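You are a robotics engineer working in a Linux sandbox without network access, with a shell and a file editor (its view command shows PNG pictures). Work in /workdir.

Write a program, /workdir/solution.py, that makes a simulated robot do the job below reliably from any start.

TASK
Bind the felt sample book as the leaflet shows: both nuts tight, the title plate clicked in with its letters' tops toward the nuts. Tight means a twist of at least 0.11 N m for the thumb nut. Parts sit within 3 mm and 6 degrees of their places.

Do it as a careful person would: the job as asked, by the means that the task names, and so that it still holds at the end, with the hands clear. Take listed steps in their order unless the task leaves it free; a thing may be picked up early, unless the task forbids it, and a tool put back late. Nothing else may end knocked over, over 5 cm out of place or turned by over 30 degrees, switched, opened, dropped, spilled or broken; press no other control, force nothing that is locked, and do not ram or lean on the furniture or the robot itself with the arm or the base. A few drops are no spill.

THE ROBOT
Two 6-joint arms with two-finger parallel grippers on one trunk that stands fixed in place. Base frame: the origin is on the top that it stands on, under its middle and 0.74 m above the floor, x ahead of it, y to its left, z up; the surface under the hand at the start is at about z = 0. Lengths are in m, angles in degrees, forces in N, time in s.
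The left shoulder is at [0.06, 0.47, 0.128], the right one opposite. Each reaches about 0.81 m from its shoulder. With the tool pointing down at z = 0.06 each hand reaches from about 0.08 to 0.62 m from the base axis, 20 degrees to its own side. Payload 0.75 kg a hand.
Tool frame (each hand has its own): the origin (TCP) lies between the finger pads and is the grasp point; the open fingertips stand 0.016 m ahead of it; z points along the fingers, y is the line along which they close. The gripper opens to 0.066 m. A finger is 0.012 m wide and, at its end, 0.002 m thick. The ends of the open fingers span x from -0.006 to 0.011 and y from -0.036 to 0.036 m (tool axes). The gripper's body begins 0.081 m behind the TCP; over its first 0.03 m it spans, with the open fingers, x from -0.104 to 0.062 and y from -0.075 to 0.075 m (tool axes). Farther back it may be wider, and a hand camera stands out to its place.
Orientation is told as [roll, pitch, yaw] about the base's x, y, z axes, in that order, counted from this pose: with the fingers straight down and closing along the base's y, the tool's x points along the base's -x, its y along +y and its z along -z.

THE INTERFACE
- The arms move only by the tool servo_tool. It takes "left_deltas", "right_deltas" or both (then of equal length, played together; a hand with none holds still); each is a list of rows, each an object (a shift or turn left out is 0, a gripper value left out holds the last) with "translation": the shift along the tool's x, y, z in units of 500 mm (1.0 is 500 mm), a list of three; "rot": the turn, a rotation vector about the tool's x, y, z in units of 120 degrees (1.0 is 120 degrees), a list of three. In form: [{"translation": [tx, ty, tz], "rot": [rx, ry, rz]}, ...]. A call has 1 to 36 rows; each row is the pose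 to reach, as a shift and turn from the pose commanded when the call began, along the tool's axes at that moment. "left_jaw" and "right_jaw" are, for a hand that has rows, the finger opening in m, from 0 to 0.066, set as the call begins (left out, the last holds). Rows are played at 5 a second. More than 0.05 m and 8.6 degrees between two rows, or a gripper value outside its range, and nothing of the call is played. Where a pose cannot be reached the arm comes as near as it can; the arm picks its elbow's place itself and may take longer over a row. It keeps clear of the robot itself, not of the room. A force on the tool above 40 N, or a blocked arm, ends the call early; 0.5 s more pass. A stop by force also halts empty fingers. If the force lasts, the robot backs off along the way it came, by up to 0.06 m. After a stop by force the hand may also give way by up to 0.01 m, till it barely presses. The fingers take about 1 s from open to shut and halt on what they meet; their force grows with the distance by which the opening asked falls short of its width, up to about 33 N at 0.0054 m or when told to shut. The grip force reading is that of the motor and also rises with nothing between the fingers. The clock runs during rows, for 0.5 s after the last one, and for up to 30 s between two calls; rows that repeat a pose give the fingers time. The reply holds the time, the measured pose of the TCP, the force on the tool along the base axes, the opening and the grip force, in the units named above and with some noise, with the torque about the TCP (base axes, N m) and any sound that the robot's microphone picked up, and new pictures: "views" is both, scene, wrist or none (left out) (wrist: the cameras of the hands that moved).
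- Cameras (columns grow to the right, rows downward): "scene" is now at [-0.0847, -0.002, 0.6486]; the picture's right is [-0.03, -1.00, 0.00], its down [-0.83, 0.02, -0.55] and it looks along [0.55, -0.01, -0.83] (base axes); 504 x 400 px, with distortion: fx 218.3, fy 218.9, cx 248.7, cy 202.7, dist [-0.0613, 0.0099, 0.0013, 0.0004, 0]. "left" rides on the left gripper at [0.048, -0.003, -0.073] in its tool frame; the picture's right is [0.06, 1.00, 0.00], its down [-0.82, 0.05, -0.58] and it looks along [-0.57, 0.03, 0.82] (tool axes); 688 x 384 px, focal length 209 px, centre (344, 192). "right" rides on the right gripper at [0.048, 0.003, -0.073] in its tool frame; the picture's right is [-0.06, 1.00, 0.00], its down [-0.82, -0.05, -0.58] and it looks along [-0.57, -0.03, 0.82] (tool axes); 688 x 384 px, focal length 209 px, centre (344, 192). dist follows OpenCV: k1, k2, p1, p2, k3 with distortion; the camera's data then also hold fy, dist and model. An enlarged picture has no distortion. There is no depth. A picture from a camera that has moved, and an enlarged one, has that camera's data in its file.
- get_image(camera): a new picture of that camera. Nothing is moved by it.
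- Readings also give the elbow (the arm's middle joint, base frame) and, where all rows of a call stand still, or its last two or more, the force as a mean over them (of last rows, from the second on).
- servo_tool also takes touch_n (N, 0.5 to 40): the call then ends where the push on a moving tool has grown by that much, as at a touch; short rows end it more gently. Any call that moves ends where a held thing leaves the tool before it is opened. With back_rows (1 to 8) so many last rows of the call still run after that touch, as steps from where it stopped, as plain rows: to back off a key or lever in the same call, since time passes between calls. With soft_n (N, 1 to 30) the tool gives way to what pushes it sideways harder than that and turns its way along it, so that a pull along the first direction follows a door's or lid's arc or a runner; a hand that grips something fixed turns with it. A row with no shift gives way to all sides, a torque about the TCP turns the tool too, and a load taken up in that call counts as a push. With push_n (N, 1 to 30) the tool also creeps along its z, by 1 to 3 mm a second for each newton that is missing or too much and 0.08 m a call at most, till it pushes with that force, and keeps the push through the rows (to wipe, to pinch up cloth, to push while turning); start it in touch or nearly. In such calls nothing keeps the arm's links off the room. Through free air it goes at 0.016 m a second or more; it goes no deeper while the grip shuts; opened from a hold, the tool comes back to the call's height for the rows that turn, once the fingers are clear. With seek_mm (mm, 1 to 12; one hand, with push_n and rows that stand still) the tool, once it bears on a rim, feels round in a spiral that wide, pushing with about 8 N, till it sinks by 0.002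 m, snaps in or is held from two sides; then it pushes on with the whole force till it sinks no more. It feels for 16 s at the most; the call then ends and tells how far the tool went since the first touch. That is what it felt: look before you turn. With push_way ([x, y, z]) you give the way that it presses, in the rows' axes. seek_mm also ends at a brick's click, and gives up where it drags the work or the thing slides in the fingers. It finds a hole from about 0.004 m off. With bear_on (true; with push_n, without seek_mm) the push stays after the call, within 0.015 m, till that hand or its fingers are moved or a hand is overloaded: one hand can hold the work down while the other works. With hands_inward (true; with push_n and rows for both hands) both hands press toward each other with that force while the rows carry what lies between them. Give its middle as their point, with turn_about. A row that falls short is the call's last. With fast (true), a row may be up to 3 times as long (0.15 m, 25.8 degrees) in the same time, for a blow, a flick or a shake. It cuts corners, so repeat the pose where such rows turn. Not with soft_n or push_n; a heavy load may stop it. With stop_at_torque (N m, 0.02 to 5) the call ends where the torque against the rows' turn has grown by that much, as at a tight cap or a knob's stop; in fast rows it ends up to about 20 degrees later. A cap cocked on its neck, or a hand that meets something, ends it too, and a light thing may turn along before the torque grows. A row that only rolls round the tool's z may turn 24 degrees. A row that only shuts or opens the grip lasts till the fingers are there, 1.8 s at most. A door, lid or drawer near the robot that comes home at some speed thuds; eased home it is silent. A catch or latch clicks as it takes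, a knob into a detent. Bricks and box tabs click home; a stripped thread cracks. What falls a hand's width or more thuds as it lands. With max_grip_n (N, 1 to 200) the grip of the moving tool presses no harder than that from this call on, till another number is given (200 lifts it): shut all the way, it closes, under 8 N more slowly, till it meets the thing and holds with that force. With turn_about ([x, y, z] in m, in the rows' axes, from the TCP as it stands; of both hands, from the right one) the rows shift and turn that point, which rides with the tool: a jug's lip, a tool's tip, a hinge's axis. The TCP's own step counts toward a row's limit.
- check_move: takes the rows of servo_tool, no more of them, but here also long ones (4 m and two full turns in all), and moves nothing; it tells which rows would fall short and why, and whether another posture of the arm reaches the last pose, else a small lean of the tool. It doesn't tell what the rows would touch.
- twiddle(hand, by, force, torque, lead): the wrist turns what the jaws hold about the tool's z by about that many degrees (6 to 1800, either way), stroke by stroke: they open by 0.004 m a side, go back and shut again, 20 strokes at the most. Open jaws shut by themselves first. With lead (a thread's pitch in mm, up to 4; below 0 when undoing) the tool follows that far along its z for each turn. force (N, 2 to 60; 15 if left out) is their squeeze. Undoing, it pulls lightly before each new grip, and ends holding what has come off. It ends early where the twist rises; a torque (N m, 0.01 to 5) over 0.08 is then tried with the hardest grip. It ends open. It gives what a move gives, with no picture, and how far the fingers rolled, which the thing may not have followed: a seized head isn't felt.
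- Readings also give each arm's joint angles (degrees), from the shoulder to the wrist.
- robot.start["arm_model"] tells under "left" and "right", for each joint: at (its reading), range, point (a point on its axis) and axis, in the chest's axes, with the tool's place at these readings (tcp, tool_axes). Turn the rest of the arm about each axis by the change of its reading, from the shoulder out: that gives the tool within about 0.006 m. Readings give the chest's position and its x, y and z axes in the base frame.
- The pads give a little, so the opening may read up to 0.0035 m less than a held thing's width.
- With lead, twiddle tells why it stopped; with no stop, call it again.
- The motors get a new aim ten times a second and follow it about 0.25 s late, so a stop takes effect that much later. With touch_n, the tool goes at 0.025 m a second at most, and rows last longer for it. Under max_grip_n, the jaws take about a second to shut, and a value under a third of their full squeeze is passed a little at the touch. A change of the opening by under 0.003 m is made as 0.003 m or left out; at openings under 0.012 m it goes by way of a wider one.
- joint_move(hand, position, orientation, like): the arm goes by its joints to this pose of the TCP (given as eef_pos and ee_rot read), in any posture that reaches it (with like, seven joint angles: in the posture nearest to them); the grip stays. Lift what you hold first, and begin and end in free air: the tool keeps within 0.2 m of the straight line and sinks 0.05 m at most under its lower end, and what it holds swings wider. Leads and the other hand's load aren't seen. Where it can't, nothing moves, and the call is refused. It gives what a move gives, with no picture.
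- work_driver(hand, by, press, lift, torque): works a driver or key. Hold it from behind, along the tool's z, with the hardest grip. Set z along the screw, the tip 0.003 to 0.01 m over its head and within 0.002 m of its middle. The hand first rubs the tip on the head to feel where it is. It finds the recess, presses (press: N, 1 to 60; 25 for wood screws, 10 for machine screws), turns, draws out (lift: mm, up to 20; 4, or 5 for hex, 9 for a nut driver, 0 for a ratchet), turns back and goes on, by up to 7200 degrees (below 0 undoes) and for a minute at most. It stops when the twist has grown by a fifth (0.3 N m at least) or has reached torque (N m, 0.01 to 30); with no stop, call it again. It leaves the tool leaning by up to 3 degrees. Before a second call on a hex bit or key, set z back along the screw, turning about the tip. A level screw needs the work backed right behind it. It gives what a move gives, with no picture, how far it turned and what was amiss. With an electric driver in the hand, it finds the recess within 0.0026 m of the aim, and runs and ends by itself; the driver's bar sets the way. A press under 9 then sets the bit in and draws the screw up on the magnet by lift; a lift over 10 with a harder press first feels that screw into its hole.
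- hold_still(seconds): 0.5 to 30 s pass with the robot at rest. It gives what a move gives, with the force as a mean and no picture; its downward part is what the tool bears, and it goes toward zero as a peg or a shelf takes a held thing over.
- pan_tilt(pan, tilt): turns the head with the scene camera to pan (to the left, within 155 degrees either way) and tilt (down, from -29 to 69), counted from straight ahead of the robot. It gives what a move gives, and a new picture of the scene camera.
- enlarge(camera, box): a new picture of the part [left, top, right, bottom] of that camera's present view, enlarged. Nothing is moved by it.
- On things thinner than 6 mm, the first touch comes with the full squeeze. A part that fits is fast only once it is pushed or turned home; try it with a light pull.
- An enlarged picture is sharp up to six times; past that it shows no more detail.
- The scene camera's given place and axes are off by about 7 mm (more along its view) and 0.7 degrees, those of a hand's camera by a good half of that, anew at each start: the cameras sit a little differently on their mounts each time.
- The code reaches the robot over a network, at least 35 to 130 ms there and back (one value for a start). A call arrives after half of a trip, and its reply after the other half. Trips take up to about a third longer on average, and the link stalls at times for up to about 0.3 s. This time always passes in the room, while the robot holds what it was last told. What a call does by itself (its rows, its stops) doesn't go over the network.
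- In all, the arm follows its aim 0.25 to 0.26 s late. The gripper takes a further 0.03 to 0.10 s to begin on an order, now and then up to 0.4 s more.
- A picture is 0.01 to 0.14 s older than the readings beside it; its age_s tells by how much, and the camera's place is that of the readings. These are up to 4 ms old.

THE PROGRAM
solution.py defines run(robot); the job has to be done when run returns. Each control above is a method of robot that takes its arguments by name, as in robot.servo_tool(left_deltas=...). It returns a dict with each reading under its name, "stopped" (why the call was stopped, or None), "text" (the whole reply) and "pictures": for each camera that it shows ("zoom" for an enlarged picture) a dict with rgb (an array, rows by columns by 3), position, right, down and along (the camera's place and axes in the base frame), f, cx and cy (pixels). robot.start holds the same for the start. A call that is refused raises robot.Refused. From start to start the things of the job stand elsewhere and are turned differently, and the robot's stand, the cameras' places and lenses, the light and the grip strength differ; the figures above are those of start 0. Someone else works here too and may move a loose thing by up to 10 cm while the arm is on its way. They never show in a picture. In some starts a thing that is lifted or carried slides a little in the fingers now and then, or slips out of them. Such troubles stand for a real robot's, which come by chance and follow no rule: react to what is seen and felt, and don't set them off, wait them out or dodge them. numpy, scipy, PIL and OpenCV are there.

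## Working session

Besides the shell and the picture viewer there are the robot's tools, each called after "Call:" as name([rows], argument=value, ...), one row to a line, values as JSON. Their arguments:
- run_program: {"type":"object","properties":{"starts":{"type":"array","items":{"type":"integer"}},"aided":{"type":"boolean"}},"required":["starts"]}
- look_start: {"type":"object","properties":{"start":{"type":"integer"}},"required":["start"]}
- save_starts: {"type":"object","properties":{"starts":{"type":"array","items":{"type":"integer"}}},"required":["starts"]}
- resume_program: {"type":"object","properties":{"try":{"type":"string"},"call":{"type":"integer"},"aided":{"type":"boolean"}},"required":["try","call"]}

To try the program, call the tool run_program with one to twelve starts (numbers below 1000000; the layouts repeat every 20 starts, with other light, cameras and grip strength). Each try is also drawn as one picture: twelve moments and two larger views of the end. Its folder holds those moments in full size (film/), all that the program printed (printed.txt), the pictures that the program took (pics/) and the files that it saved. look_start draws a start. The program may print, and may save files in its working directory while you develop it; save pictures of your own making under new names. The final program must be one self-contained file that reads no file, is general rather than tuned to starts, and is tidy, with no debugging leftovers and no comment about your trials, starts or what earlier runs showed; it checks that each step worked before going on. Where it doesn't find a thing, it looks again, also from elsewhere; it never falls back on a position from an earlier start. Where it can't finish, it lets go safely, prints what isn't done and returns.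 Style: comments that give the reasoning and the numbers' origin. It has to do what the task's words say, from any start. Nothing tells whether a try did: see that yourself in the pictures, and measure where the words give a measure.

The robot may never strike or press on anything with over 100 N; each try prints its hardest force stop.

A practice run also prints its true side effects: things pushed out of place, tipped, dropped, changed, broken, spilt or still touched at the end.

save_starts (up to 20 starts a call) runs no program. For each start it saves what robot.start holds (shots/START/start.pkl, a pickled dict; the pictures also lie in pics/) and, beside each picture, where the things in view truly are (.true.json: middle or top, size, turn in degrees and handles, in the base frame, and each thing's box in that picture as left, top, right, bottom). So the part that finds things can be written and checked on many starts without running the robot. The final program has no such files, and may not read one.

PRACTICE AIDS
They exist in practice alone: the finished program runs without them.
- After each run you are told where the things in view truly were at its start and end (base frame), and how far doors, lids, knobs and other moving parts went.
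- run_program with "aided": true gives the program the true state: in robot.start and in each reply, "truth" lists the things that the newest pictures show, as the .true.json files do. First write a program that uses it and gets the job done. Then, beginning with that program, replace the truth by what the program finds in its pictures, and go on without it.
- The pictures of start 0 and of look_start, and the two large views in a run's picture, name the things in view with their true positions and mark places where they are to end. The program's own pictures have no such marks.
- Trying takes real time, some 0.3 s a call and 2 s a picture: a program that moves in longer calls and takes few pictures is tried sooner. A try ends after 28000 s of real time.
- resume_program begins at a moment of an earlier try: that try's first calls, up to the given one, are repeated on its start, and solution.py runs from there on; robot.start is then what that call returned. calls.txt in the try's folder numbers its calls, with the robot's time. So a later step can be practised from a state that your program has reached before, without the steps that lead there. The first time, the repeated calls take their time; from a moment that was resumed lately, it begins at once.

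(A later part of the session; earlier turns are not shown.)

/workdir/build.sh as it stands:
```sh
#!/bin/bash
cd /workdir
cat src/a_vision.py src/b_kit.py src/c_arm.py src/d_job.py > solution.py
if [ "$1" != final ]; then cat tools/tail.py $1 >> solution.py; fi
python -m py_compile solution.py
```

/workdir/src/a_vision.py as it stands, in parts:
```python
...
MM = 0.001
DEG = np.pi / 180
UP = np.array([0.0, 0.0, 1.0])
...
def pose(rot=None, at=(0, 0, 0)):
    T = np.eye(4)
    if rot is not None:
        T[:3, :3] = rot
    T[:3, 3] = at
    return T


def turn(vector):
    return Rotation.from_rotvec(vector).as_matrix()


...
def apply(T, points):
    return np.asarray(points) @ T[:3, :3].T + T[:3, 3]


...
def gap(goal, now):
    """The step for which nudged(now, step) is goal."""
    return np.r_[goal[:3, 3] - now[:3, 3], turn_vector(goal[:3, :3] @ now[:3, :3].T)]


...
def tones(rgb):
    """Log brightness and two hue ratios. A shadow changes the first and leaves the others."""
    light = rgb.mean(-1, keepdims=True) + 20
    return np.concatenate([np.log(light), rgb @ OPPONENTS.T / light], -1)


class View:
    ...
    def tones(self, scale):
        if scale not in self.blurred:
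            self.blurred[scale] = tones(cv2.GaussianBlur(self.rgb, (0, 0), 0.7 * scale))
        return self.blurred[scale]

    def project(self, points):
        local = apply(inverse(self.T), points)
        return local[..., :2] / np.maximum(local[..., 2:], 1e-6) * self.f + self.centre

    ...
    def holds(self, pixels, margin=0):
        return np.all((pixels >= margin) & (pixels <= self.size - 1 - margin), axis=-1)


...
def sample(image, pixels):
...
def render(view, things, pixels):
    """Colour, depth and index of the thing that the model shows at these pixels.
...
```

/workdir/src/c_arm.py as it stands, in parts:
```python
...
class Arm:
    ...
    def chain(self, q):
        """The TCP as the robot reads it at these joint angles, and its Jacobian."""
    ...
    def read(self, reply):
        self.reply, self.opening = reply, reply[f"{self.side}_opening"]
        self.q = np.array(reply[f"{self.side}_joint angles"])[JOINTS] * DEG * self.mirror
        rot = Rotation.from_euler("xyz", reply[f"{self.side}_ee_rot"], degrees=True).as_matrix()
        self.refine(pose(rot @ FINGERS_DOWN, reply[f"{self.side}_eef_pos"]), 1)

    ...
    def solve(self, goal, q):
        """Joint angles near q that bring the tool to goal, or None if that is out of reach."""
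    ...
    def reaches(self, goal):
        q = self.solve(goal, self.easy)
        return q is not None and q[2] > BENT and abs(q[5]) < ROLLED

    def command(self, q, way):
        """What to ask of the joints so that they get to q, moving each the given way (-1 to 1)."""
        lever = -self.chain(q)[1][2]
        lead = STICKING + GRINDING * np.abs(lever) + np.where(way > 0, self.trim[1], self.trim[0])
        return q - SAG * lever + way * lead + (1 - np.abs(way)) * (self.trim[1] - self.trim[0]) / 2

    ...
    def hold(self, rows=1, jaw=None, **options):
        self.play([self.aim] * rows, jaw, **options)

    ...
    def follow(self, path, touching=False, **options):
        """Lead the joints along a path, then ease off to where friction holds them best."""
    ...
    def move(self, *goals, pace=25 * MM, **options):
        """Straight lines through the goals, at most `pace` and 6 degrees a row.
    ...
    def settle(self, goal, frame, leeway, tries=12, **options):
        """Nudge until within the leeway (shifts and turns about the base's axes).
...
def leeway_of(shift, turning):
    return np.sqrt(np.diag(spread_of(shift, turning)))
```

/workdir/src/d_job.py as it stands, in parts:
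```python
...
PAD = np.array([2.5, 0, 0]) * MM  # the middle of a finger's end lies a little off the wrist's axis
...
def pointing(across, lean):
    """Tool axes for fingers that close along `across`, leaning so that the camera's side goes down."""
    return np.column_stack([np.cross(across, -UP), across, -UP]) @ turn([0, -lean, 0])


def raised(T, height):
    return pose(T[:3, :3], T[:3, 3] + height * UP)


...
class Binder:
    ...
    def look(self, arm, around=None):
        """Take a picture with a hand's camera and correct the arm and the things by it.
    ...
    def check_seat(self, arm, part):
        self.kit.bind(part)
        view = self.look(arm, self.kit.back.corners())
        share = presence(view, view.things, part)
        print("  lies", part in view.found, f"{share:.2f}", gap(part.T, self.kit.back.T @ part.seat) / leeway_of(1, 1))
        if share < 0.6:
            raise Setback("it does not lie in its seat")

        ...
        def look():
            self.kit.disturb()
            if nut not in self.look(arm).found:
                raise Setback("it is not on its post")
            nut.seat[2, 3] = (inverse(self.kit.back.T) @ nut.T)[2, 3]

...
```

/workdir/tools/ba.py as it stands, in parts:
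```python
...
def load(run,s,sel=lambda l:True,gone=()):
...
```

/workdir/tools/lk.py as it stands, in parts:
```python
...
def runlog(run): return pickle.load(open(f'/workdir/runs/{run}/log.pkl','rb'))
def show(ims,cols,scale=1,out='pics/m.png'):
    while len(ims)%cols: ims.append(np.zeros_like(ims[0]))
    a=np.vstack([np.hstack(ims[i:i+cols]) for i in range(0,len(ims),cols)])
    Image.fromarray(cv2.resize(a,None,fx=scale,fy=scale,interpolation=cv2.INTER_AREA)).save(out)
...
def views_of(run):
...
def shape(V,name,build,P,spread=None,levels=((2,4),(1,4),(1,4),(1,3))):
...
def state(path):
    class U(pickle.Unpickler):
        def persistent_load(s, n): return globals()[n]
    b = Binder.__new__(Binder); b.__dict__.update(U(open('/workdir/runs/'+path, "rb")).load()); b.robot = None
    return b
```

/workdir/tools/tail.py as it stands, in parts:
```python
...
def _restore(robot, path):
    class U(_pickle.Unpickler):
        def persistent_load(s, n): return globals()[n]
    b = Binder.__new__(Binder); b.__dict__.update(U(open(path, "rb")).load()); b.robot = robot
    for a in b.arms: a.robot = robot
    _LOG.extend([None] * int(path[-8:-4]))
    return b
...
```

```bash
cd /workdir; cat tools/tail.py; cat tools/lk.py; cat tools/mont.py; cat /tmp/x6.py; tail -30 runs/030_start0/printed.txt; tail -15 runs/030_start0/calls.txt; ls runs/030_start0 | head -80
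```

```text
# ---- development only
import pickle as _pickle, time as _time, traceback as _tb
np.set_printoptions(suppress=True, precision=2, linewidth=200)
_LOG, _LOOKS = [], []
def _overlay(view, E, S=1.5, gain=1.6):
    im = cv2.resize(np.clip(view.rgb * gain, 0, 255).astype('u1'), None, fx=S, fy=S, interpolation=cv2.INTER_LINEAR)
    for a, n, o, m, p in zip(E.pixels, E.normal, E.offsets, E.miss, E.peak):
        a = a + n * (o - m)
        pt = lambda q: tuple(np.round(((q + 0.5) * S - 0.5) * 16).astype(int))
        c = (255, 0, 0) if p < 0.7 else (0, 255, 255) if abs(m) < 0.5 else (255, 0, 255)
        cv2.circle(im, pt(a), 14, c, -1, cv2.LINE_AA, 4)
        if p >= 0.7: cv2.line(im, pt(a), pt(a + n * m * 4), c, 1, cv2.LINE_AA, 4)
    return im
def _note(self, arm, view, things, edges, blur):
    n = len(_LOOKS)
    print(f"  look {n} call {len(_LOG)} {arm.side} blur {blur:.1f} met {edges.met.mean():.2f} of {len(edges.met)}",
          *[f"{t.name}:{edges.met[edges.index == i].sum()}/{(edges.index == i).sum()}" for i, t in enumerate(things) if t is arm.held or t is self.kit.back or t in self.kit.nuts])
    cv2.imwrite(f"look{n:03d}.jpg", _overlay(view, edges)[..., ::-1], [cv2.IMWRITE_JPEG_QUALITY, 88])
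    _LOOKS.append(dict(call=len(_LOG), side=arm.side, q=arm.q, T=view.T, f=view.f, errors=arm.errors, eye=arm.eye, tool=arm.tool(), opening=arm.opening,
                       things={t.name: t.T for t in things}, held=arm.held and arm.held.name))
Binder.note = _note
class _Logged:
    def __init__(s, robot): s._r = robot; s.start = robot.start; s.Refused = robot.Refused
    def __getattr__(s, name):
        def call(**k):
            r = getattr(s._r, name)(**k)
            _LOG.append((name, k, {a: b for a, b in r.items() if a != "pictures"}))
            if r.get("stopped"): print("  STOPPED", len(_LOG), name, r["stopped"])
            return r
        return call
def _checkpoint(self, name):
    state = dict(self.__dict__); robot = state.pop("robot")
    for a in self.arms: a.robot = None; a.reply = {k: v for k, v in a.reply.items() if k != "pictures"}
    class P(_pickle.Pickler):
        def persistent_id(s, o): return o.__name__ if isinstance(o, type) and o.__name__ in ("Arm", "Kit", "Part", "Nut", "Thing", "Solid", "View") else None
    P(open(f"state{len(_LOG):04d}.pkl", "wb")).dump(state)
    for a in self.arms: a.robot = robot
    print("CHECKPOINT", len(_LOG), name)
Binder.checkpoint = _checkpoint
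def _restore(robot, path):
    class U(_pickle.Unpickler):
        def persistent_load(s, n): return globals()[n]
    b = Binder.__new__(Binder); b.__dict__.update(U(open(path, "rb")).load()); b.robot = robot
    for a in b.arms: a.robot = robot
    _LOG.extend([None] * int(path[-8:-4]))
    return b
_MOVES = []
_follow = Arm.follow
def _logged_follow(self, path, touching=False, **o):
    q0, trim = self.q, self.trim.copy()
    r = _follow(self, path, touching, **o)
    _MOVES.append((self.side, q0, np.array(path), self.q, trim, touching, self.chain(path[-1])[1][2], len(_LOG)))
    return r
Arm.follow = _logged_follow
_run = run
def run(robot):
    t = _time.time()
    try:
        _run(_Logged(robot))
    except Exception:
        print(_tb.format_exc()[-1500:])
    _pickle.dump(dict(log=_LOG, looks=_LOOKS, moves=_MOVES), open("log.pkl", "wb"))
    print("real", round(_time.time() - t), "cpu", round(_time.process_time()))
import sys,pickle,json,glob,os; sys.path[:0]=['.','tools']
import importlib.util
exec(''.join(open(f).read() for f in sorted(glob.glob('/workdir/src/*.py'))))
exec(open('/workdir/tools/tail.py').read().split('def _note')[0])
from PIL import Image
def picture(f):
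    j=json.load(open(f[:-4]+'.json')); j['rgb']=np.array(Image.open(f).convert('RGB')); return j
def runlog(run): return pickle.load(open(f'/workdir/runs/{run}/log.pkl','rb'))
def show(ims,cols,scale=1,out='pics/m.png'):
    while len(ims)%cols: ims.append(np.zeros_like(ims[0]))
    a=np.vstack([np.hstack(ims[i:i+cols]) for i in range(0,len(ims),cols)])
    Image.fromarray(cv2.resize(a,None,fx=scale,fy=scale,interpolation=cv2.INTER_AREA)).save(out)
overlay=_overlay
def views_of(run):
    L=runlog(run); fs=sorted(f for f in glob.glob(f'/workdir/runs/{run}/pics/*.png') if 'scene' not in f)
    fs=fs[len(fs)-len(L['looks']):]
    out=[]
    for f,l in zip(fs,L['looks']):
        v=View(picture(f),l['T']); assert abs(v.f-l['f'])<1e-6,(f,v.f,l['f'])
        kit=Kit(l['things']['board'])
        for t in kit.things(): t.T=l['things'].get(t.name,t.T)
        out.append((v,kit,Thing('fingers',finger_solids(l['opening']),l['things']['fingers']),l))
    return out
def shape(V,name,build,P,spread=None,levels=((2,4),(1,4),(1,4),(1,3))):
    keys=list(P); n=len(V); spread=spread_of(0.5,0.4) if spread is None else spread
    T0=[l['things'][name] for *_,l in V]
    for scale,reach in levels:
        rows=[];offs=[];ws=[];Es=[];so=build(P); ds=[build({**P,k:P[k]+0.01}) for k in keys]; ths=[]
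        for vi,(v,kit,fg,l) in enumerate(V):
            things=kit.things()+[fg]; th=[t for t in things if t.name==name][0]; th.solids=so; ths.append(th); T=th.T
            E=Edges(v,things,[things.index(th)],scale,reach); off,peak=E.peaks(np.zeros(len(E.index)))
            J=E.slopes(T[:3,3]); Jp=np.zeros((len(off),len(keys)))
            for j,s2 in enumerate(ds):
                for i,tag in enumerate(E.tags):
                    m,a,b=map(int,tag[:3]); c=(s2[m].corners-so[m].corners)/0.01
                    Jp[i,j]=J[i,:3]@T[:3,:3]@(c[a]*(1-tag[3])+c[b]*tag[3])
            A=np.zeros((len(off),6*n)); A[:,6*vi:6*vi+6]=J
            rows.append(np.hstack([A,Jp])); offs.append(off); ws.append(np.clip((peak-0.6)/0.2,0,1)); E.offsets,E.peak,E.miss=off,peak,off; Es.append(E)
        J,off,w0=np.vstack(rows),np.concatenate(offs),np.concatenate(ws); d=np.zeros(J.shape[1])
        pr=block_diag(*[np.linalg.inv(spread)]*n,np.eye(len(keys))*4)
        for it in range(8):
            w=w0/(1+((off-J@d)/scale/1.2)**2)/scale**2; H=J.T@(J*w[:,None])+pr
            d=np.linalg.solve(H,J.T@(w*off)+pr@np.r_[np.concatenate([gap(a,t.T) for a,t in zip(T0,ths)]),np.zeros(len(keys))])
        for i,t in enumerate(ths): t.T=nudged(t.T,d[6*i:6*i+6])
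        P={k:P[k]+x for k,x in zip(keys,d[6*n:])}
    print(name,{k:round(float(x),2) for k,x in P.items()},np.sqrt(np.diag(np.linalg.inv(H)))[6*n:],'rms',np.median(np.abs(off)))
    return [overlay(v[0],E,S=1) for v,E in zip(V,Es)]
def state(path):
    class U(pickle.Unpickler):
        def persistent_load(s, n): return globals()[n]
    b = Binder.__new__(Binder); b.__dict__.update(U(open('/workdir/runs/'+path, "rb")).load()); b.robot = None
    return b
import sys
from PIL import Image, ImageDraw
# usage: mont.py out cols scale gain files...
out,cols,scale,gain=sys.argv[1],int(sys.argv[2]),float(sys.argv[3]),float(sys.argv[4])
fs=sys.argv[5:]
ims=[Image.open(f).convert('RGB') for f in fs]
w=max(i.width for i in ims);h=max(i.height for i in ims)
w=int(w*scale);h=int(h*scale)
rows=(len(ims)+cols-1)//cols
W=Image.new('RGB',(w*cols,h*rows))
for k,i in enumerate(ims):
    i=i.resize((int(i.width*scale),int(i.height*scale)),Image.LANCZOS).point(lambda v:min(255,int(v*gain)))
    ImageDraw.Draw(i).text((3,3),fs[k].split('/')[-1],fill=(255,255,0))
    W.paste(i,((k%cols)*w,(k//cols)*h))
W.save(out)
def _run(robot):
    binder = _restore(robot, "/workdir/runs/028_start0/state0500.pkl")
    L, R = binder.arms; L.mirror = np.ones(6); m = R.mirror = 1 - 2 * ROLL
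    for n in "home q aim easy looked_from".split(): setattr(R, n, getattr(R, n) * m)
    R.axes = R.axes * m[:, None]; R.errors[11] *= -1; R.spread[11] *= -1; R.spread[:, 11] *= -1
    kit = binder.kit; kit.disturb()
    for nut in kit.nuts[1:]:
        binder.tighten(nut)
        binder.checkpoint("nut tight")
    binder.tighten(kit.nuts[0])
    binder.checkpoint("again")
    binder.persist(binder.add_plate, kit.plate)
    binder.checkpoint("plate")
  look 8 call 608 right blur 0.4 met 0.82 of 368 back cover:34/47 thumb nut:13/43 thumb nut:22/33
   stroke nut -9.1 miss [-0.25  0.29  0.21] 0.0167 [-0.03 -0.02  0.06  0.05  0.   -0.03  0.06  0.01  0.16]
  look 9 call 621 right blur 0.4 met 0.81 of 375 back cover:28/46 thumb nut:16/42 thumb nut:23/35
   stroke nut -9.6 miss [-0.15 -1.14  0.01] 0.0167 [0.23 0.18]
  look 10 call 627 right blur 1.1 met 0.84 of 352 back cover:33/40 thumb nut:17/31 thumb nut:26/28
CHECKPOINT 627 nut tight
  look 11 call 630 left blur 1.5 met 0.97 of 344 back cover:0/0 thumb nut:18/24 thumb nut:0/0
   dry [-0.29 -2.21  0.2 ] 0.010436421764128234
  look 12 call 640 left blur 0.8 met 0.96 of 342 back cover:0/0 thumb nut:18/25 thumb nut:0/0
   dry [-1.36  2.45 -4.04] 0.0011462678837243065
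  look 13 call 649 left blur 0.5 met 0.95 of 332 back cover:0/0 thumb nut:16/25 thumb nut:0/0
   dry [-0.35  2.41 -1.19] -0.0006357106449713552
  look 14 call 658 left blur 0.5 met 0.95 of 333 back cover:0/0 thumb nut:19/29 thumb nut:0/0
   stroke nut -10.4 miss [ 0.97 -0.32  1.37] 0.0158 [0.24 0.11 0.07 0.34 0.38]
  look 15 call 667 left blur 1.4 met 0.83 of 403 back cover:0/40 thumb nut:13/22 thumb nut:16/29
CHECKPOINT 667 again
  look 16 call 670 right blur 1.6 met 0.94 of 227 back cover:0/0 thumb nut:0/0 thumb nut:0/0
  shut 0.0187 [  -0.25    2.43    5.62 1000.  ]
  look 17 call 681 right blur 1.5 met 0.91 of 374 back cover:0/0 title plate:44/45 thumb nut:0/0 thumb nut:28/47
   back moved [ 0.1   0.12 -0.02 -0.   -0.    0.02] grip [-0.14  0.27 -0.64 -0.28  0.46  0.15]
   beside [-0.15 -0.79 18.74 -0.59  0.28 -0.17] [1.1, 1.6, 0.3]
   aligned [ 0.82 -0.15  5.51  0.   -0.25 -0.06] [1.2, 1.6, -0.6]
   engaged [-0.18 -0.49  0.69 -0.37  0.16  0.1 ] [0.2, 0.4, -0.3]
  look 18 call 709 right blur 0.8 met 0.79 of 397 back cover:0/0 title plate:34/47 thumb nut:0/0 thumb nut:34/62
   back moved [ 0.23  0.52 -0.02 -0.02 -0.01  0.34] grip [-0.73 -0.2   0.5   0.    0.11 -0.1 ]
   seen [ 0.2   0.26  0.25 -0.49  0.12 -0.19] [0.2, 0.4, -0.3]
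  look 19 call 712 right blur 0.9 met 0.96 of 487 back cover:0/0 thumb nut:2/2 thumb nut:29/47
  lies True 0.86 [-0.16  0.21  0.84  0.02 -0.1  -0.17]
CHECKPOINT 712 plate
real 353 cpu 9
698 891.1 s servo_tool
699 892.2 s servo_tool
700 893.4 s servo_tool
701 894.5 s servo_tool
702 895.7 s servo_tool
703 896.8 s servo_tool
704 898.0 s servo_tool
705 899.1 s servo_tool
706 900.3 s servo_tool
707 901.4 s servo_tool
708 902.6 s servo_tool
709 902.6 s get_image
710 904.2 s servo_tool
711 905.8 s servo_tool
712 905.8 s enlarge
calls.txt
film
film.png
log.pkl
look000.jpg
look001.jpg
look002.jpg
look003.jpg
look004.jpg
look005.jpg
look006.jpg
look007.jpg
look008.jpg
look009.jpg
look010.jpg
look011.jpg
look012.jpg
look013.jpg
look014.jpg
look015.jpg
look016.jpg
look017.jpg
look018.jpg
look019.jpg
pics
printed.txt
solution.py
state0627.pkl
state0667.pkl
state0712.pkl
```

```bash
cd /workdir; ls runs/030_start0/pics | tail -8; python tools/mont.py pics/m.png 2 1 1.6 runs/030_start0/look017.jpg runs/030_start0/look018.jpg runs/030_start0/look019.jpg runs/030_start0/look015.jpg
```

```text
729_right.json
729_right.png
740_right.json
740_right.png
769_right.json
769_right.png
772_zoom.json
772_zoom.png
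```

View /workdir/pics/m.png

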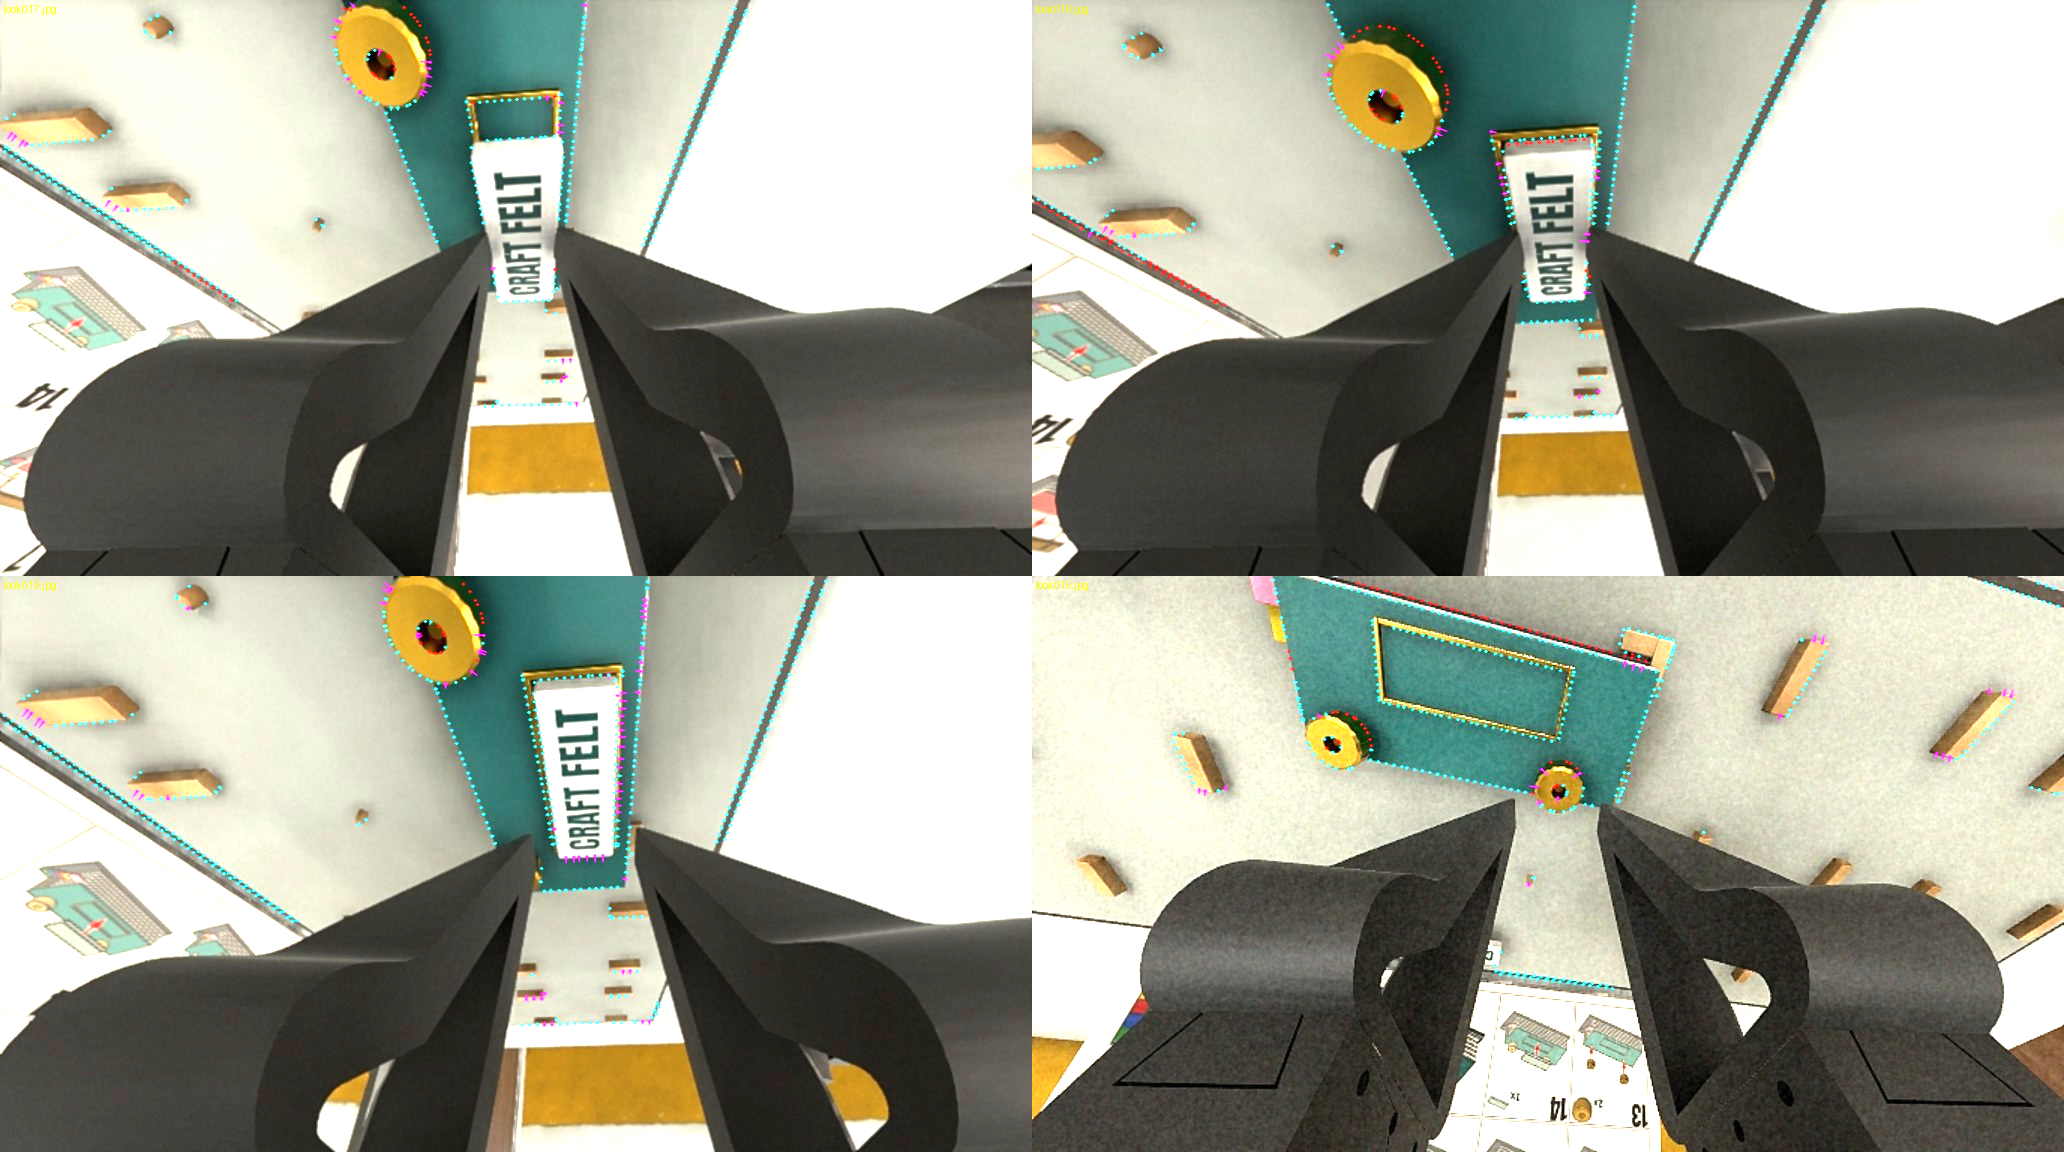

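View /workdir/start0/pics/000_scene.png

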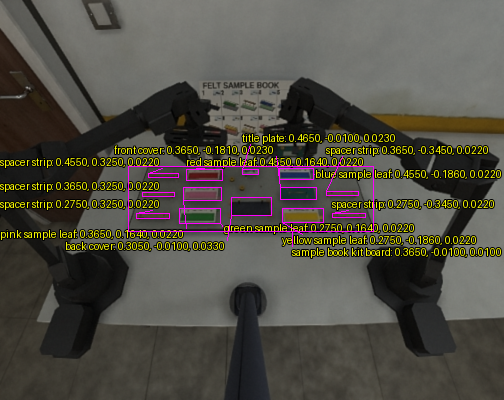

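```bash
cd /workdir; cat > /tmp/x7.py <<'EOF'
def _run(robot):
    binder = _restore(robot, "/workdir/runs/030_start0/state0712.pkl")
    kit = binder.kit; arm = binder.arms[1]; plate = kit.plate
    top = plate.T @ pose(at=(0, 0, 0.0057))
    rot = top[:3, :3] @ pointing(np.array([arm.sign, 0.0, 0]), 0)
    tool = pose(rot, top[:3, 3] - rot @ PAD)
    print(arm.reaches(tool))
    arm.move(raised(tool, 0.02), jaw=0)
    binder.look(arm)
    arm.move(raised(tool, 0.004), pace=6 * MM)
    arm.settle(raised(tool, 0.002), np.eye(4), leeway_of([1.2, 1.2, 1], 2))
    print(gap(arm.tool(), tool) / leeway_of(1, 1))
    for depth in (2, 4, 6, 8, 10, 13, 16):
        arm.follow([arm.solve(raised(tool, -depth * MM), arm.q)], touching=True)
        print(depth, gap(arm.tool(), tool) / leeway_of(1, 1), arm.reply["right_force"], [k for k in arm.reply if k not in robot.start], arm.reply["text"][:100].replace("\n", "|"), "...", arm.reply["text"][-200:].replace("\n", "|"))
    print(arm.reply["text"])
    arm.move(raised(tool, 0.03), pace=8 * MM, touching=True)
    arm.hold(2, jaw=0.045)
    binder.check_seat(arm, plate)
EOF
./build.sh /tmp/x7.py
```

```text
(no output)
```

Call:
resume_program(try="030_start0", call=712)

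```text
start 0: the program ran to its end; ended at 922 s after 14 calls; force stops 0; side effects: none; picture: runs/031_start0/film.png
truly, at the start (base frame, m): green sample leaf middle [0.275, 0.164, 0.022], turned -90.0 degrees; spacer strip middle [0.275, 0.325, 0.022], turned -90.0 degrees; blue sample leaf middle [0.455, -0.186, 0.022], turned -90.0 degrees; spacer strip middle [0.365, 0.325, 0.022], turned -90.0 degrees; red sample leaf middle [0.455, 0.164, 0.022], turned -90.0 degrees; spacer strip middle [0.455, 0.325, 0.022], turned -90.0 degrees; yellow sample leaf middle [0.275, -0.186, 0.022], turned -90.0 degrees; spacer strip middle [0.275, -0.345, 0.022], turned -90.0 degrees; pink sample leaf middle [0.365, 0.164, 0.022], turned -90.0 degrees; spacer strip middle [0.365, -0.345, 0.022], turned -90.0 degrees; front cover middle [0.365, -0.181, 0.023], turned -90.0 degrees; thumb nut middle [0.43, 0.059, 0.019], turned 75.0 degrees; thumb nut middle [0.388, 0.02, 0.019], turned -176.0 degrees; title plate middle [0.465, -0.01, 0.023], turned -90.0 degrees; back cover middle [0.305, -0.01, 0.033], turned -90.0 degrees; sample book kit board middle [0.365, -0.01, 0.01], turned -90.0 degrees
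truly, at the end (base frame, m): green sample leaf middle [0.305, -0.01, 0.019], turned -90.0 degrees; blue sample leaf middle [0.305, -0.011, 0.024], turned -90.0 degrees; yellow sample leaf middle [0.305, -0.01, 0.034], turned -90.0 degrees; pink sample leaf middle [0.305, -0.01, 0.039], turned -90.0 degrees; front cover middle [0.306, -0.005, 0.044], turned -90.0 degrees; thumb nut middle [0.324, 0.031, 0.051], turned -6.0 degrees; thumb nut middle [0.324, -0.049, 0.051], turned 174.0 degrees; title plate middle [0.297, -0.005, 0.048], turned -91.0 degrees; back cover middle [0.306, -0.009, 0.033], turned -90.0 degrees; sample book kit board middle [0.365, -0.01, 0.01], turned -90.0 degrees; leaflet middle [0.625, -0.039, 0.133], turned -90.0 degrees
|left_eef_pos: [0.1232, 0.2872, 0.1655]|left_ee_rot: [-2.7, -0.9, -84.2]|left_force: [0. ... t joints allow a turn about the tool's z of: [200.0, -150.0]|chest position: [0.0001, 0.0001, 0.128]|chest axes: [[1.0, 0.0, 0.0001], [0.0, 1.0, 0.0], [-0.0001, 0.0, 1.0]]|head pan, tilt: [-1.5, 56.5]
10 [ 0.39  1.44  0.38  0.69 -0.37 -0.07] [-3.0, -5.5, 10.5] ["right joints allow a turn about the tool's z of"] clock: 916.7|left_eef_pos: [0.1232, 0.2872, 0.1655]|left_ee_rot: [-2.7, -0.9, -84.2]|left_force: [1. ... t joints allow a turn about the tool's z of: [200.0, -150.0]|chest position: [0.0001, 0.0001, 0.128]|chest axes: [[1.0, 0.0, 0.0001], [0.0, 1.0, 0.0], [-0.0001, 0.0, 1.0]]|head pan, tilt: [-1.5, 56.5]
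13 [ 0.26  0.61 -0.49  0.58 -0.34 -0.08] [-5.1, -11.2, 8.7] ["right joints allow a turn about the tool's z of", 'heard'] clock: 917.9|left_eef_pos: [0.1232, 0.2872, 0.1655]|left_ee_rot: [-2.7, -0.9, -84.2]|left_force: [-0 ... ow a turn about the tool's z of: [200.0, -150.0]|chest position: [0.0001, 0.0001, 0.128]|chest axes: [[1.0, 0.0, 0.0001], [0.0, 1.0, 0.0], [-0.0001, 0.0, 1.0]]|head pan, tilt: [-1.5, 56.5]|heard: snap
16 [ 0.29  0.77 -0.52  0.75 -0.43 -0.07] [-3.6, -8.8, 14.7] ["right joints allow a turn about the tool's z of"] clock: 919.0|left_eef_pos: [0.1232, 0.2872, 0.1655]|left_ee_rot: [-2.7, -0.9, -84.2]|left_force: [0. ... t joints allow a turn about the tool's z of: [200.0, -150.0]|chest position: [0.0001, 0.0001, 0.128]|chest axes: [[1.0, 0.0, 0.0002], [0.0, 1.0, 0.0], [-0.0002, 0.0, 1.0]]|head pan, tilt: [-1.5, 56.5]
clock: 919.0
left_eef_pos: [0.1232, 0.2872, 0.1655]
left_ee_rot: [-2.7, -0.9, -84.2]
left_force: [0.1, 0.5, -0.7]
left_torque: [0.0, -0.01, -0.02]
left_opening: 0.0268
left_gripper_force: 0.1
left_joint angles: [68.0, -30.8, 0.0, 130.6, 2.9, 80.2, -16.7]
left_elbow: [0.022, 0.5649, 0.416]
right_eef_pos: [0.2922, 0.0106, 0.0695]
right_ee_rot: [-1.4, -3.9, 89.2]
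right_force: [-3.6, -8.8, 14.7]
right_torque: [-0.33, 0.07, -0.03]
right_opening: 0.0
right_gripper_force: 25.5
right_joint angles: [64.1, 36.6, 0.0, 65.8, 0.4, 73.5, -25.2]
right_elbow: [0.159, -0.266, 0.333]
right joints allow a turn about the tool's z of: [200.0, -150.0]
chest position: [0.0001, 0.0001, 0.128]
chest axes: [[1.0, 0.0, 0.0002], [0.0, 1.0, 0.0], [-0.0002, 0.0, 1.0]]
head pan, tilt: [-1.5, 56.5]
  look 1 call 726 right blur 1.0 met 0.93 of 576 back cover:0/0 thumb nut:16/26 thumb nut:33/57
  lies True 0.80 [ 0.07  0.03  0.66 -0.03  0.   -0.22]
real 28 cpu 1
```

```bash
cd /workdir; cut -c1-110 runs/031_start0/printed.txt | head -14; ls runs/031_start0 runs/031_start0/film runs/031_start0/pics | tail -32
```

```text
True
  look 0 call 714 right blur 1.4 met 0.96 of 371 back cover:0/0 thumb nut:0/0 thumb nut:28/39
[ 0.05  0.94  1.48 -0.45 -0.31 -0.02]
2 [ 0.1   0.83  0.96  0.27 -0.36  0.04] [1.3, 2.5, 4.4] ["right joints allow a turn about the tool's z of"] cl
4 [-0.04  1.08  0.84  0.39 -0.23 -0.05] [0.4, -1.1, 6.8] ["right joints allow a turn about the tool's z of"] c
6 [ 0.26  1.17  0.94  0.38 -0.23 -0.06] [0.3, -0.2, 5.8] ["right joints allow a turn about the tool's z of"] c
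8 [ 0.28  1.03  0.9   0.57 -0.33 -0.07] [-2.6, -5.9, 4.1] ["right joints allow a turn about the tool's z of"] 
10 [ 0.39  1.44  0.38  0.69 -0.37 -0.07] [-3.0, -5.5, 10.5] ["right joints allow a turn about the tool's z of"
13 [ 0.26  0.61 -0.49  0.58 -0.34 -0.08] [-5.1, -11.2, 8.7] ["right joints allow a turn about the tool's z of"
16 [ 0.29  0.77 -0.52  0.75 -0.43 -0.07] [-3.6, -8.8, 14.7] ["right joints allow a turn about the tool's z of"
clock: 919.0
left_eef_pos: [0.1232, 0.2872, 0.1655]
left_ee_rot: [-2.7, -0.9, -84.2]
left_force: [0.1, 0.5, -0.7]
runs/031_start0:
calls.txt
film
film.png
log.pkl
look000.jpg
look001.jpg
pics
printed.txt
solution.py

runs/031_start0/film:
00_657s.png
01_692s.png
02_692s.png
03_730s.png
04_769s.png
05_769s.png
06_809s.png
07_809s.png
08_852s.png
09_898s.png
10_898s.png
11_922s.png

runs/031_start0/pics:
773_zoom.json
773_zoom.png
775_right.json
775_right.png
787_zoom.json
787_zoom.png
```

View /workdir/runs/031_start0/film.png

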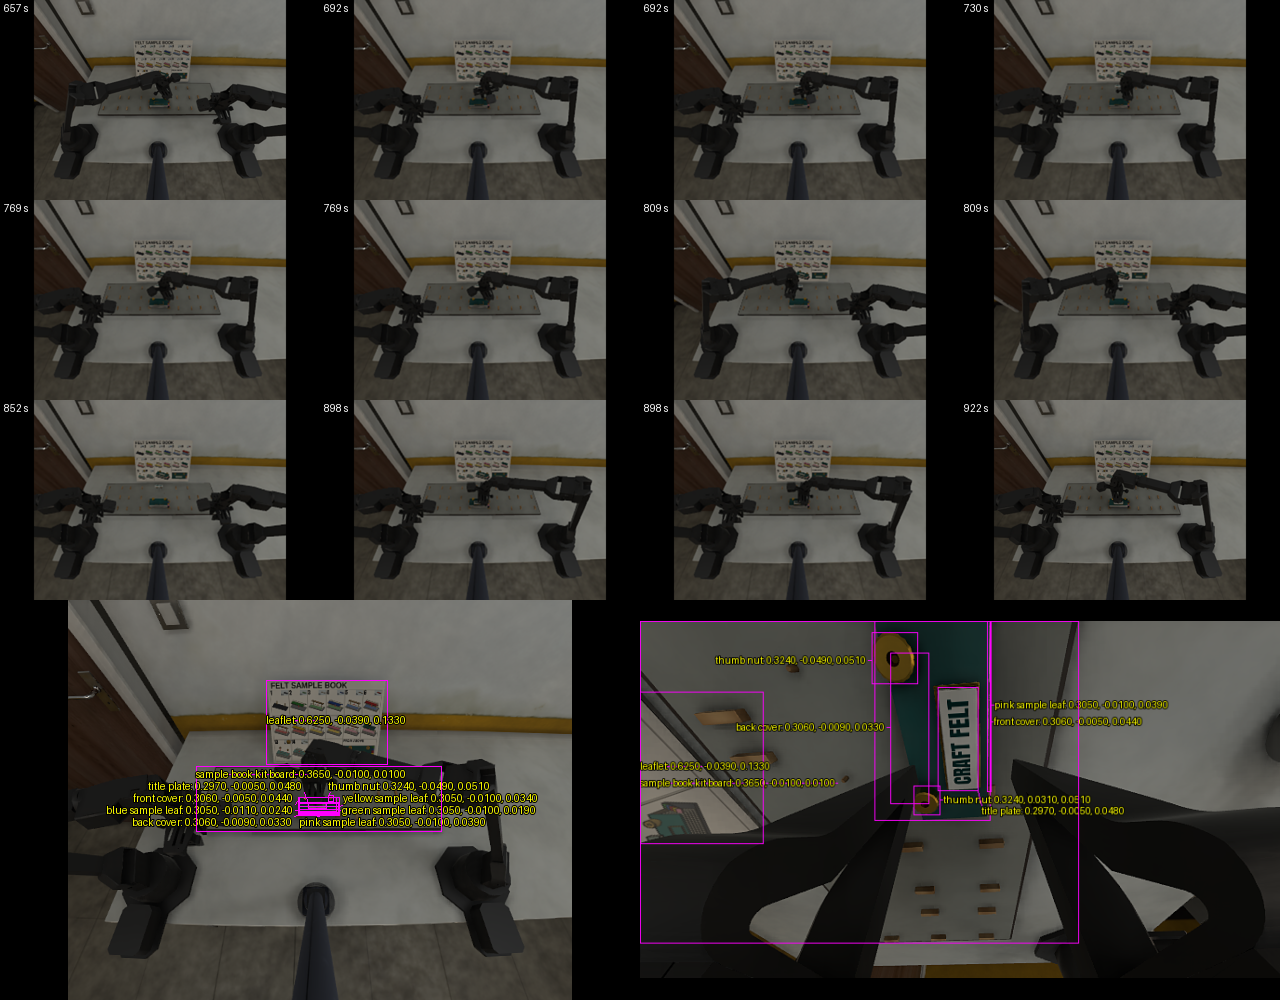

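```bash
cd /workdir; cat > /tmp/k1.py <<'EOF'
exec(open('/workdir/tools/lk.py').read())
b=state('030_start0/state0712.pkl'); arm=b.arms[1]
L=runlog('031_start0')
for side,q0,path,q,trim,touch,lever,n in L['moves']:
    r=L['log'][n-1][2]
    arm.trim=trim
    aim=arm.command(path[-1],np.zeros(6))
    T,J=arm.chain(q)
    tau=J.T@np.r_[r['right_force'],r['right_torque']]
    print(n,'aim-q',(aim-q)/DEG,'goal-q',(path[-1]-q)/DEG,'tau',tau, 'lever',lever)
EOF
python /tmp/k1.py
```

```text
713 aim-q [-0.24 -1.51  0.28  0.32 -0.6   0.03] goal-q [-0.28 -0.28  0.54  0.12 -0.64 -0.04] tau [ 0.2   0.56  0.62 -0.02  0.19  0.02] lever [ 0.   -0.53 -0.31  0.   -0.01  0.  ]
715 aim-q [-0.25 -1.83  0.41  0.06 -0.53  0.06] goal-q [-0.25 -0.59  0.66 -0.15 -0.48 -0.  ] tau [-0.21  0.55 -0.13 -0.15 -0.3  -0.02] lever [ 0.   -0.53 -0.31  0.   -0.01  0.  ]
716 aim-q [-0.03 -1.19 -0.34  0.1   0.17 -0.02] goal-q [ 0.01  0.05 -0.19 -0.1   0.29 -0.08] tau [ 0.41 -1.09 -2.24  0.22 -1.4   0.01] lever [ 0.   -0.53 -0.3  -0.   -0.01  0.  ]
717 aim-q [-0.15 -0.92 -0.14  0.39 -0.05  0.18] goal-q [-0.11  0.31  0.02  0.2   0.07  0.12] tau [-0.06 -2.56 -2.13 -0.09 -0.67 -0.  ] lever [ 0.   -0.53 -0.3   0.   -0.01  0.  ]
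718 aim-q [-0.11 -0.82  0.05  0.21 -0.29  0.18] goal-q [-0.07  0.42  0.2   0.02 -0.16  0.13] tau [-0.42 -3.46 -1.75 -0.14  0.2   0.03] lever [ 0.   -0.53 -0.3   0.   -0.01  0.  ]
719 aim-q [-0.08 -0.77  0.38  0.22 -0.68  0.17] goal-q [-0.04  0.47  0.53  0.03 -0.56  0.12] tau [-0.21 -2.84 -1.51 -0.02  0.19 -0.02] lever [ 0.   -0.53 -0.3   0.   -0.01  0.  ]
720 aim-q [-0.08 -0.45  0.19  0.22 -0.59  0.17] goal-q [-0.04  0.79  0.34  0.04 -0.47  0.11] tau [-0.08 -1.87  0.38 -0.09  1.18  0.04] lever [ 0.   -0.53 -0.3   0.   -0.01  0.  ]
721 aim-q [-0.08 -0.36  0.31  0.2  -0.69  0.17] goal-q [-0.04  0.88  0.46  0.01 -0.56  0.11] tau [ 0.18 -5.19 -1.52 -0.01  1.16  0.02] lever [ 0.   -0.53 -0.3   0.   -0.01  0.  ]
722 aim-q [-0.06 -0.15  0.36  0.23 -1.05  0.16] goal-q [-0.02  1.09  0.51  0.04 -0.92  0.11] tau [-0.15 -3.86  0.64 -0.15  2.4   0.01] lever [ 0.   -0.53 -0.3   0.   -0.01  0.  ]
723 aim-q [-0.06  0.15  0.42  0.23 -1.21  0.16] goal-q [-0.02  1.39  0.56  0.04 -1.09  0.11] tau [-0.34 -6.96 -1.68 -0.17  2.01 -0.03] lever [ 0.   -0.53 -0.3   0.   -0.01  0.  ]
724 aim-q [-0.19 -1.36 -0.15  0.22  0.04  0.29] goal-q [-0.15 -0.12  0.01  0.03  0.17  0.23] tau [-0.64 -0.59 -1.41 -0.3  -0.89  0.  ] lever [ 0.   -0.53 -0.31  0.   -0.01  0.  ]
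```

```bash
cd /workdir; cat > /tmp/k2.py <<'EOF'
exec(open('/workdir/tools/lk.py').read())
L=runlog('031_start0')
print([ (i,repr(r[2].get('heard'))) for i,r in enumerate(L['log']) if r and 'heard' in r[2]])
for d in sorted(glob.glob('runs/*/log.pkl')):
    try: L=pickle.load(open(d,'rb'))
    except Exception as e: continue
    log=L['log'] if isinstance(L,dict) and 'log' in L else []
    h=[(i,r[2].get('heard')) for i,r in enumerate(log) if r and isinstance(r[-1],dict) and 'heard' in r[-1]]
    if h: print(d,h)
V=views_of('030_start0')
ims=[]
for v,kit,fg,l in V[16:20]:
    T=l['things']['title plate']
    ys,xs=np.meshgrid(np.arange(30,-30,-0.125),np.arange(10,-10,-0.125))
    P=apply(T,np.stack([xs,ys,0*xs+5.7],-1)*MM)
    ims.append(np.clip(sample(v.rgb,v.project(P))*1.5,0,255).astype('u1'))
show(ims,2)
EOF
python /tmp/k2.py
```

```text
[(721, "'snap'")]
runs/031_start0/log.pkl [(721, 'snap')]
```

View /workdir/pics/m.png

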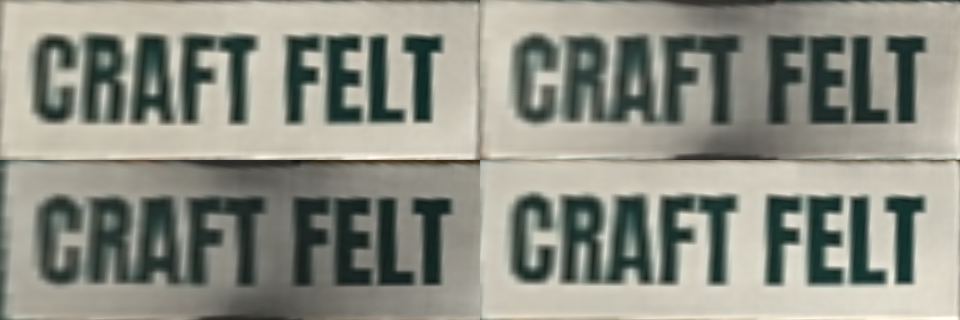

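```bash
cd /workdir; cat > /tmp/k3.py <<'EOF'
exec(open('/workdir/tools/lk.py').read())
def top_heavy(view,T):
    xs = np.arange(-8, 8.1, 0.25)
    face = np.array([[(x, y, 5.7) for y in np.arange(-26, 26, 0.25)] for x in xs]) * MM
    light = sample(view.tones(1), view.project(apply(T, face)))[..., 0]
    ink = (light.max(0) - light).mean(1)
    rows = np.flatnonzero(ink > (ink.max() + ink.min()) / 2)
    ink = ink[rows[0]:rows[-1] + 1]; n=len(ink)//3
    return (ink[-n:].mean() - ink[:n].mean()) / ink.mean(), ink.mean(), len(ink)/4
for run in ('030_start0','031_start0','018_start0','019_start4','019_start10'):
  try: V=views_of(run)
  except Exception as e: print(run,repr(e)[:100]); continue
  for i,(v,kit,fg,l) in enumerate(V):
    T=l['things']['title plate']
    px=v.project(apply(T,kit.plate.shape()))
    if not v.holds(px).all(): continue
    things=kit.things()+[fg]
    own=render(v,things,v.project(apply(T,np.array([(x,y,5.7) for x in(-8,0,8) for y in range(-26,27,4)])*MM)))[2]
    if (own!=things.index(kit.plate)).any(): continue
    print(run,i,round(np.linalg.norm(T[:3,3]-v.T[:3,3])/v.f/MM,2),np.array([top_heavy(v,T@pose(turn(UP*a),(dx*MM,0,0))) for a in(0,np.pi) for dx in(0,1)]).T.ravel())
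EOF
python /tmp/k3.py | head -50
```

```text
030_start0 11 0.98 [ 0.08  0.08 -0.08 -0.08  0.59  0.59  0.59  0.59 10.75 10.75 10.75 10.75]
030_start0 16 0.53 [ 0.15  0.15 -0.15 -0.15  0.52  0.52  0.52  0.52 10.25 10.25 10.25 10.25]
030_start0 17 0.46 [ 0.14  0.13 -0.13 -0.13  0.44  0.44  0.44  0.44 10.5  10.5  10.5  10.5 ]
030_start0 18 0.47 [ 0.15  0.15 -0.14 -0.14  0.42  0.43  0.42  0.42 10.5  10.5  10.5  10.5 ]
030_start0 19 0.5 [ 0.2   0.2  -0.19 -0.19  0.54  0.54  0.54  0.54 10.5  10.5  10.5  10.5 ]
031_start0 1 0.41 [ 0.14  0.14 -0.14 -0.14  0.66  0.65  0.66  0.65 10.5  10.5  10.5  10.5 ]
019_start4 4 1.1 [ 0.01  0.01 -0.01 -0.01  0.34  0.32  0.34  0.32 10.5  10.5  10.5  10.5 ]
019_start4 6 1.11 [ 0.04  0.04 -0.04 -0.04  0.32  0.32  0.32  0.32 10.5  10.5  10.5  10.5 ]
019_start4 7 0.26 [ 0.07  0.07 -0.07 -0.06  0.52  0.53  0.52  0.53 10.5  10.5  10.5  10.5 ]
019_start4 8 1.03 [ 0.03  0.03 -0.03 -0.03  0.36  0.36  0.36  0.36 10.5  10.5  10.5  10.5 ]
019_start4 11 0.26 [ 0.06  0.06 -0.05 -0.05  0.52  0.52  0.52  0.52 10.5  10.5  10.5  10.5 ]
019_start10 4 1.13 [ 0.06  0.06 -0.06 -0.06  0.39  0.39  0.39  0.39 10.5  10.5  10.5  10.5 ]
019_start10 6 1.14 [ 0.04  0.01 -0.04 -0.01  0.4   0.39  0.4   0.39 10.75 10.5  10.75 10.5 ]
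019_start10 7 1.06 [ 0.04  0.04 -0.04 -0.04  0.43  0.43  0.43  0.43 10.5  10.5  10.5  10.5 ]
```

```bash
cd /workdir; cat > /tmp/k3.py <<'EOF'
exec(open('/workdir/tools/lk.py').read())
def top_heavy(view,T):
    face = np.array([[(x, y, 5.7) for y in np.arange(-26, 26, 0.25)] for x in np.arange(-8, 8.1, 0.25)]) * MM
    light = sample(view.rgb, view.project(apply(T, face))).mean(-1)
    ink = (1 - light / light.max(0))
    prof = ink.mean(1)
    rows = prof[prof > (prof.max() + prof.min()) / 2]
    cols = ink.mean(0); ys=np.arange(-26, 26, 0.25)
    return rows[-8:].mean() / rows[:8].mean() - 1, cols[abs(ys-3.75)<2].min()-cols[abs(ys+3.75)<2].min(), rows.mean()
for run in ('030_start0','031_start0','019_start4','019_start10'):
  try: V=views_of(run)
  except Exception as e: print(run,repr(e)[:100]); continue
  for i,(v,kit,fg,l) in enumerate(V):
    T=l['things']['title plate']
    px=v.project(apply(T,kit.plate.shape()))
    if not v.holds(px).all(): continue
    things=kit.things()+[fg]
    own=render(v,things,v.project(apply(T,np.array([(x,y,5.7) for x in(-8,0,8) for y in range(-26,27,4)])*MM)))[2]
    if (own!=things.index(kit.plate)).any(): continue
    print(run,i,round(np.linalg.norm(T[:3,3]-v.T[:3,3])/v.f/MM,2),np.array([top_heavy(v,T@pose(turn(UP*a),(dx*MM,0,0))) for a in(0,np.pi) for dx in(0,1)]).T.ravel())
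EOF
python /tmp/k3.py | head -50
```

```text
030_start0 11 0.98 [ 0.18  0.18 -0.15 -0.15  0.14  0.11 -0.14 -0.11  0.51  0.51  0.51  0.51]
030_start0 16 0.53 [ 0.21  0.21 -0.17 -0.17  0.1   0.1  -0.1  -0.1   0.43  0.43  0.43  0.43]
030_start0 17 0.46 [ 0.25  0.25 -0.2  -0.2   0.07  0.08 -0.07 -0.08  0.4   0.41  0.4   0.41]
030_start0 18 0.47 [ 0.19  0.19 -0.16 -0.16  0.08  0.09 -0.08 -0.09  0.41  0.41  0.41  0.41]
030_start0 19 0.5 [ 0.26  0.26 -0.2  -0.2   0.07  0.07 -0.07 -0.07  0.44  0.44  0.44  0.44]
031_start0 1 0.41 [ 0.2   0.2  -0.17 -0.17  0.07  0.07 -0.07 -0.07  0.48  0.48  0.48  0.48]
019_start4 4 1.1 [ 0.08  0.08 -0.07 -0.08  0.08  0.07 -0.08 -0.07  0.33  0.32  0.33  0.32]
019_start4 6 1.11 [ 0.07  0.07 -0.06 -0.06  0.07  0.07 -0.07 -0.07  0.33  0.33  0.33  0.33]
019_start4 7 0.26 [ 0.15  0.15 -0.13 -0.13  0.04  0.04 -0.04 -0.04  0.41  0.41  0.41  0.41]
019_start4 8 1.03 [ 0.06  0.06 -0.06 -0.06  0.07  0.07 -0.07 -0.07  0.35  0.35  0.35  0.35]
019_start4 11 0.26 [ 0.14  0.14 -0.12 -0.12  0.04  0.04 -0.04 -0.04  0.41  0.41  0.41  0.41]
019_start10 4 1.13 [ 0.1   0.1  -0.09 -0.09  0.07  0.07 -0.07 -0.07  0.39  0.39  0.39  0.39]
019_start10 6 1.14 [ 0.09  0.09 -0.08 -0.08  0.08  0.08 -0.08 -0.08  0.39  0.39  0.39  0.39]
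019_start10 7 1.06 [ 0.14  0.14 -0.12 -0.12  0.08  0.08 -0.08 -0.08  0.4   0.4   0.4   0.4 ]
```

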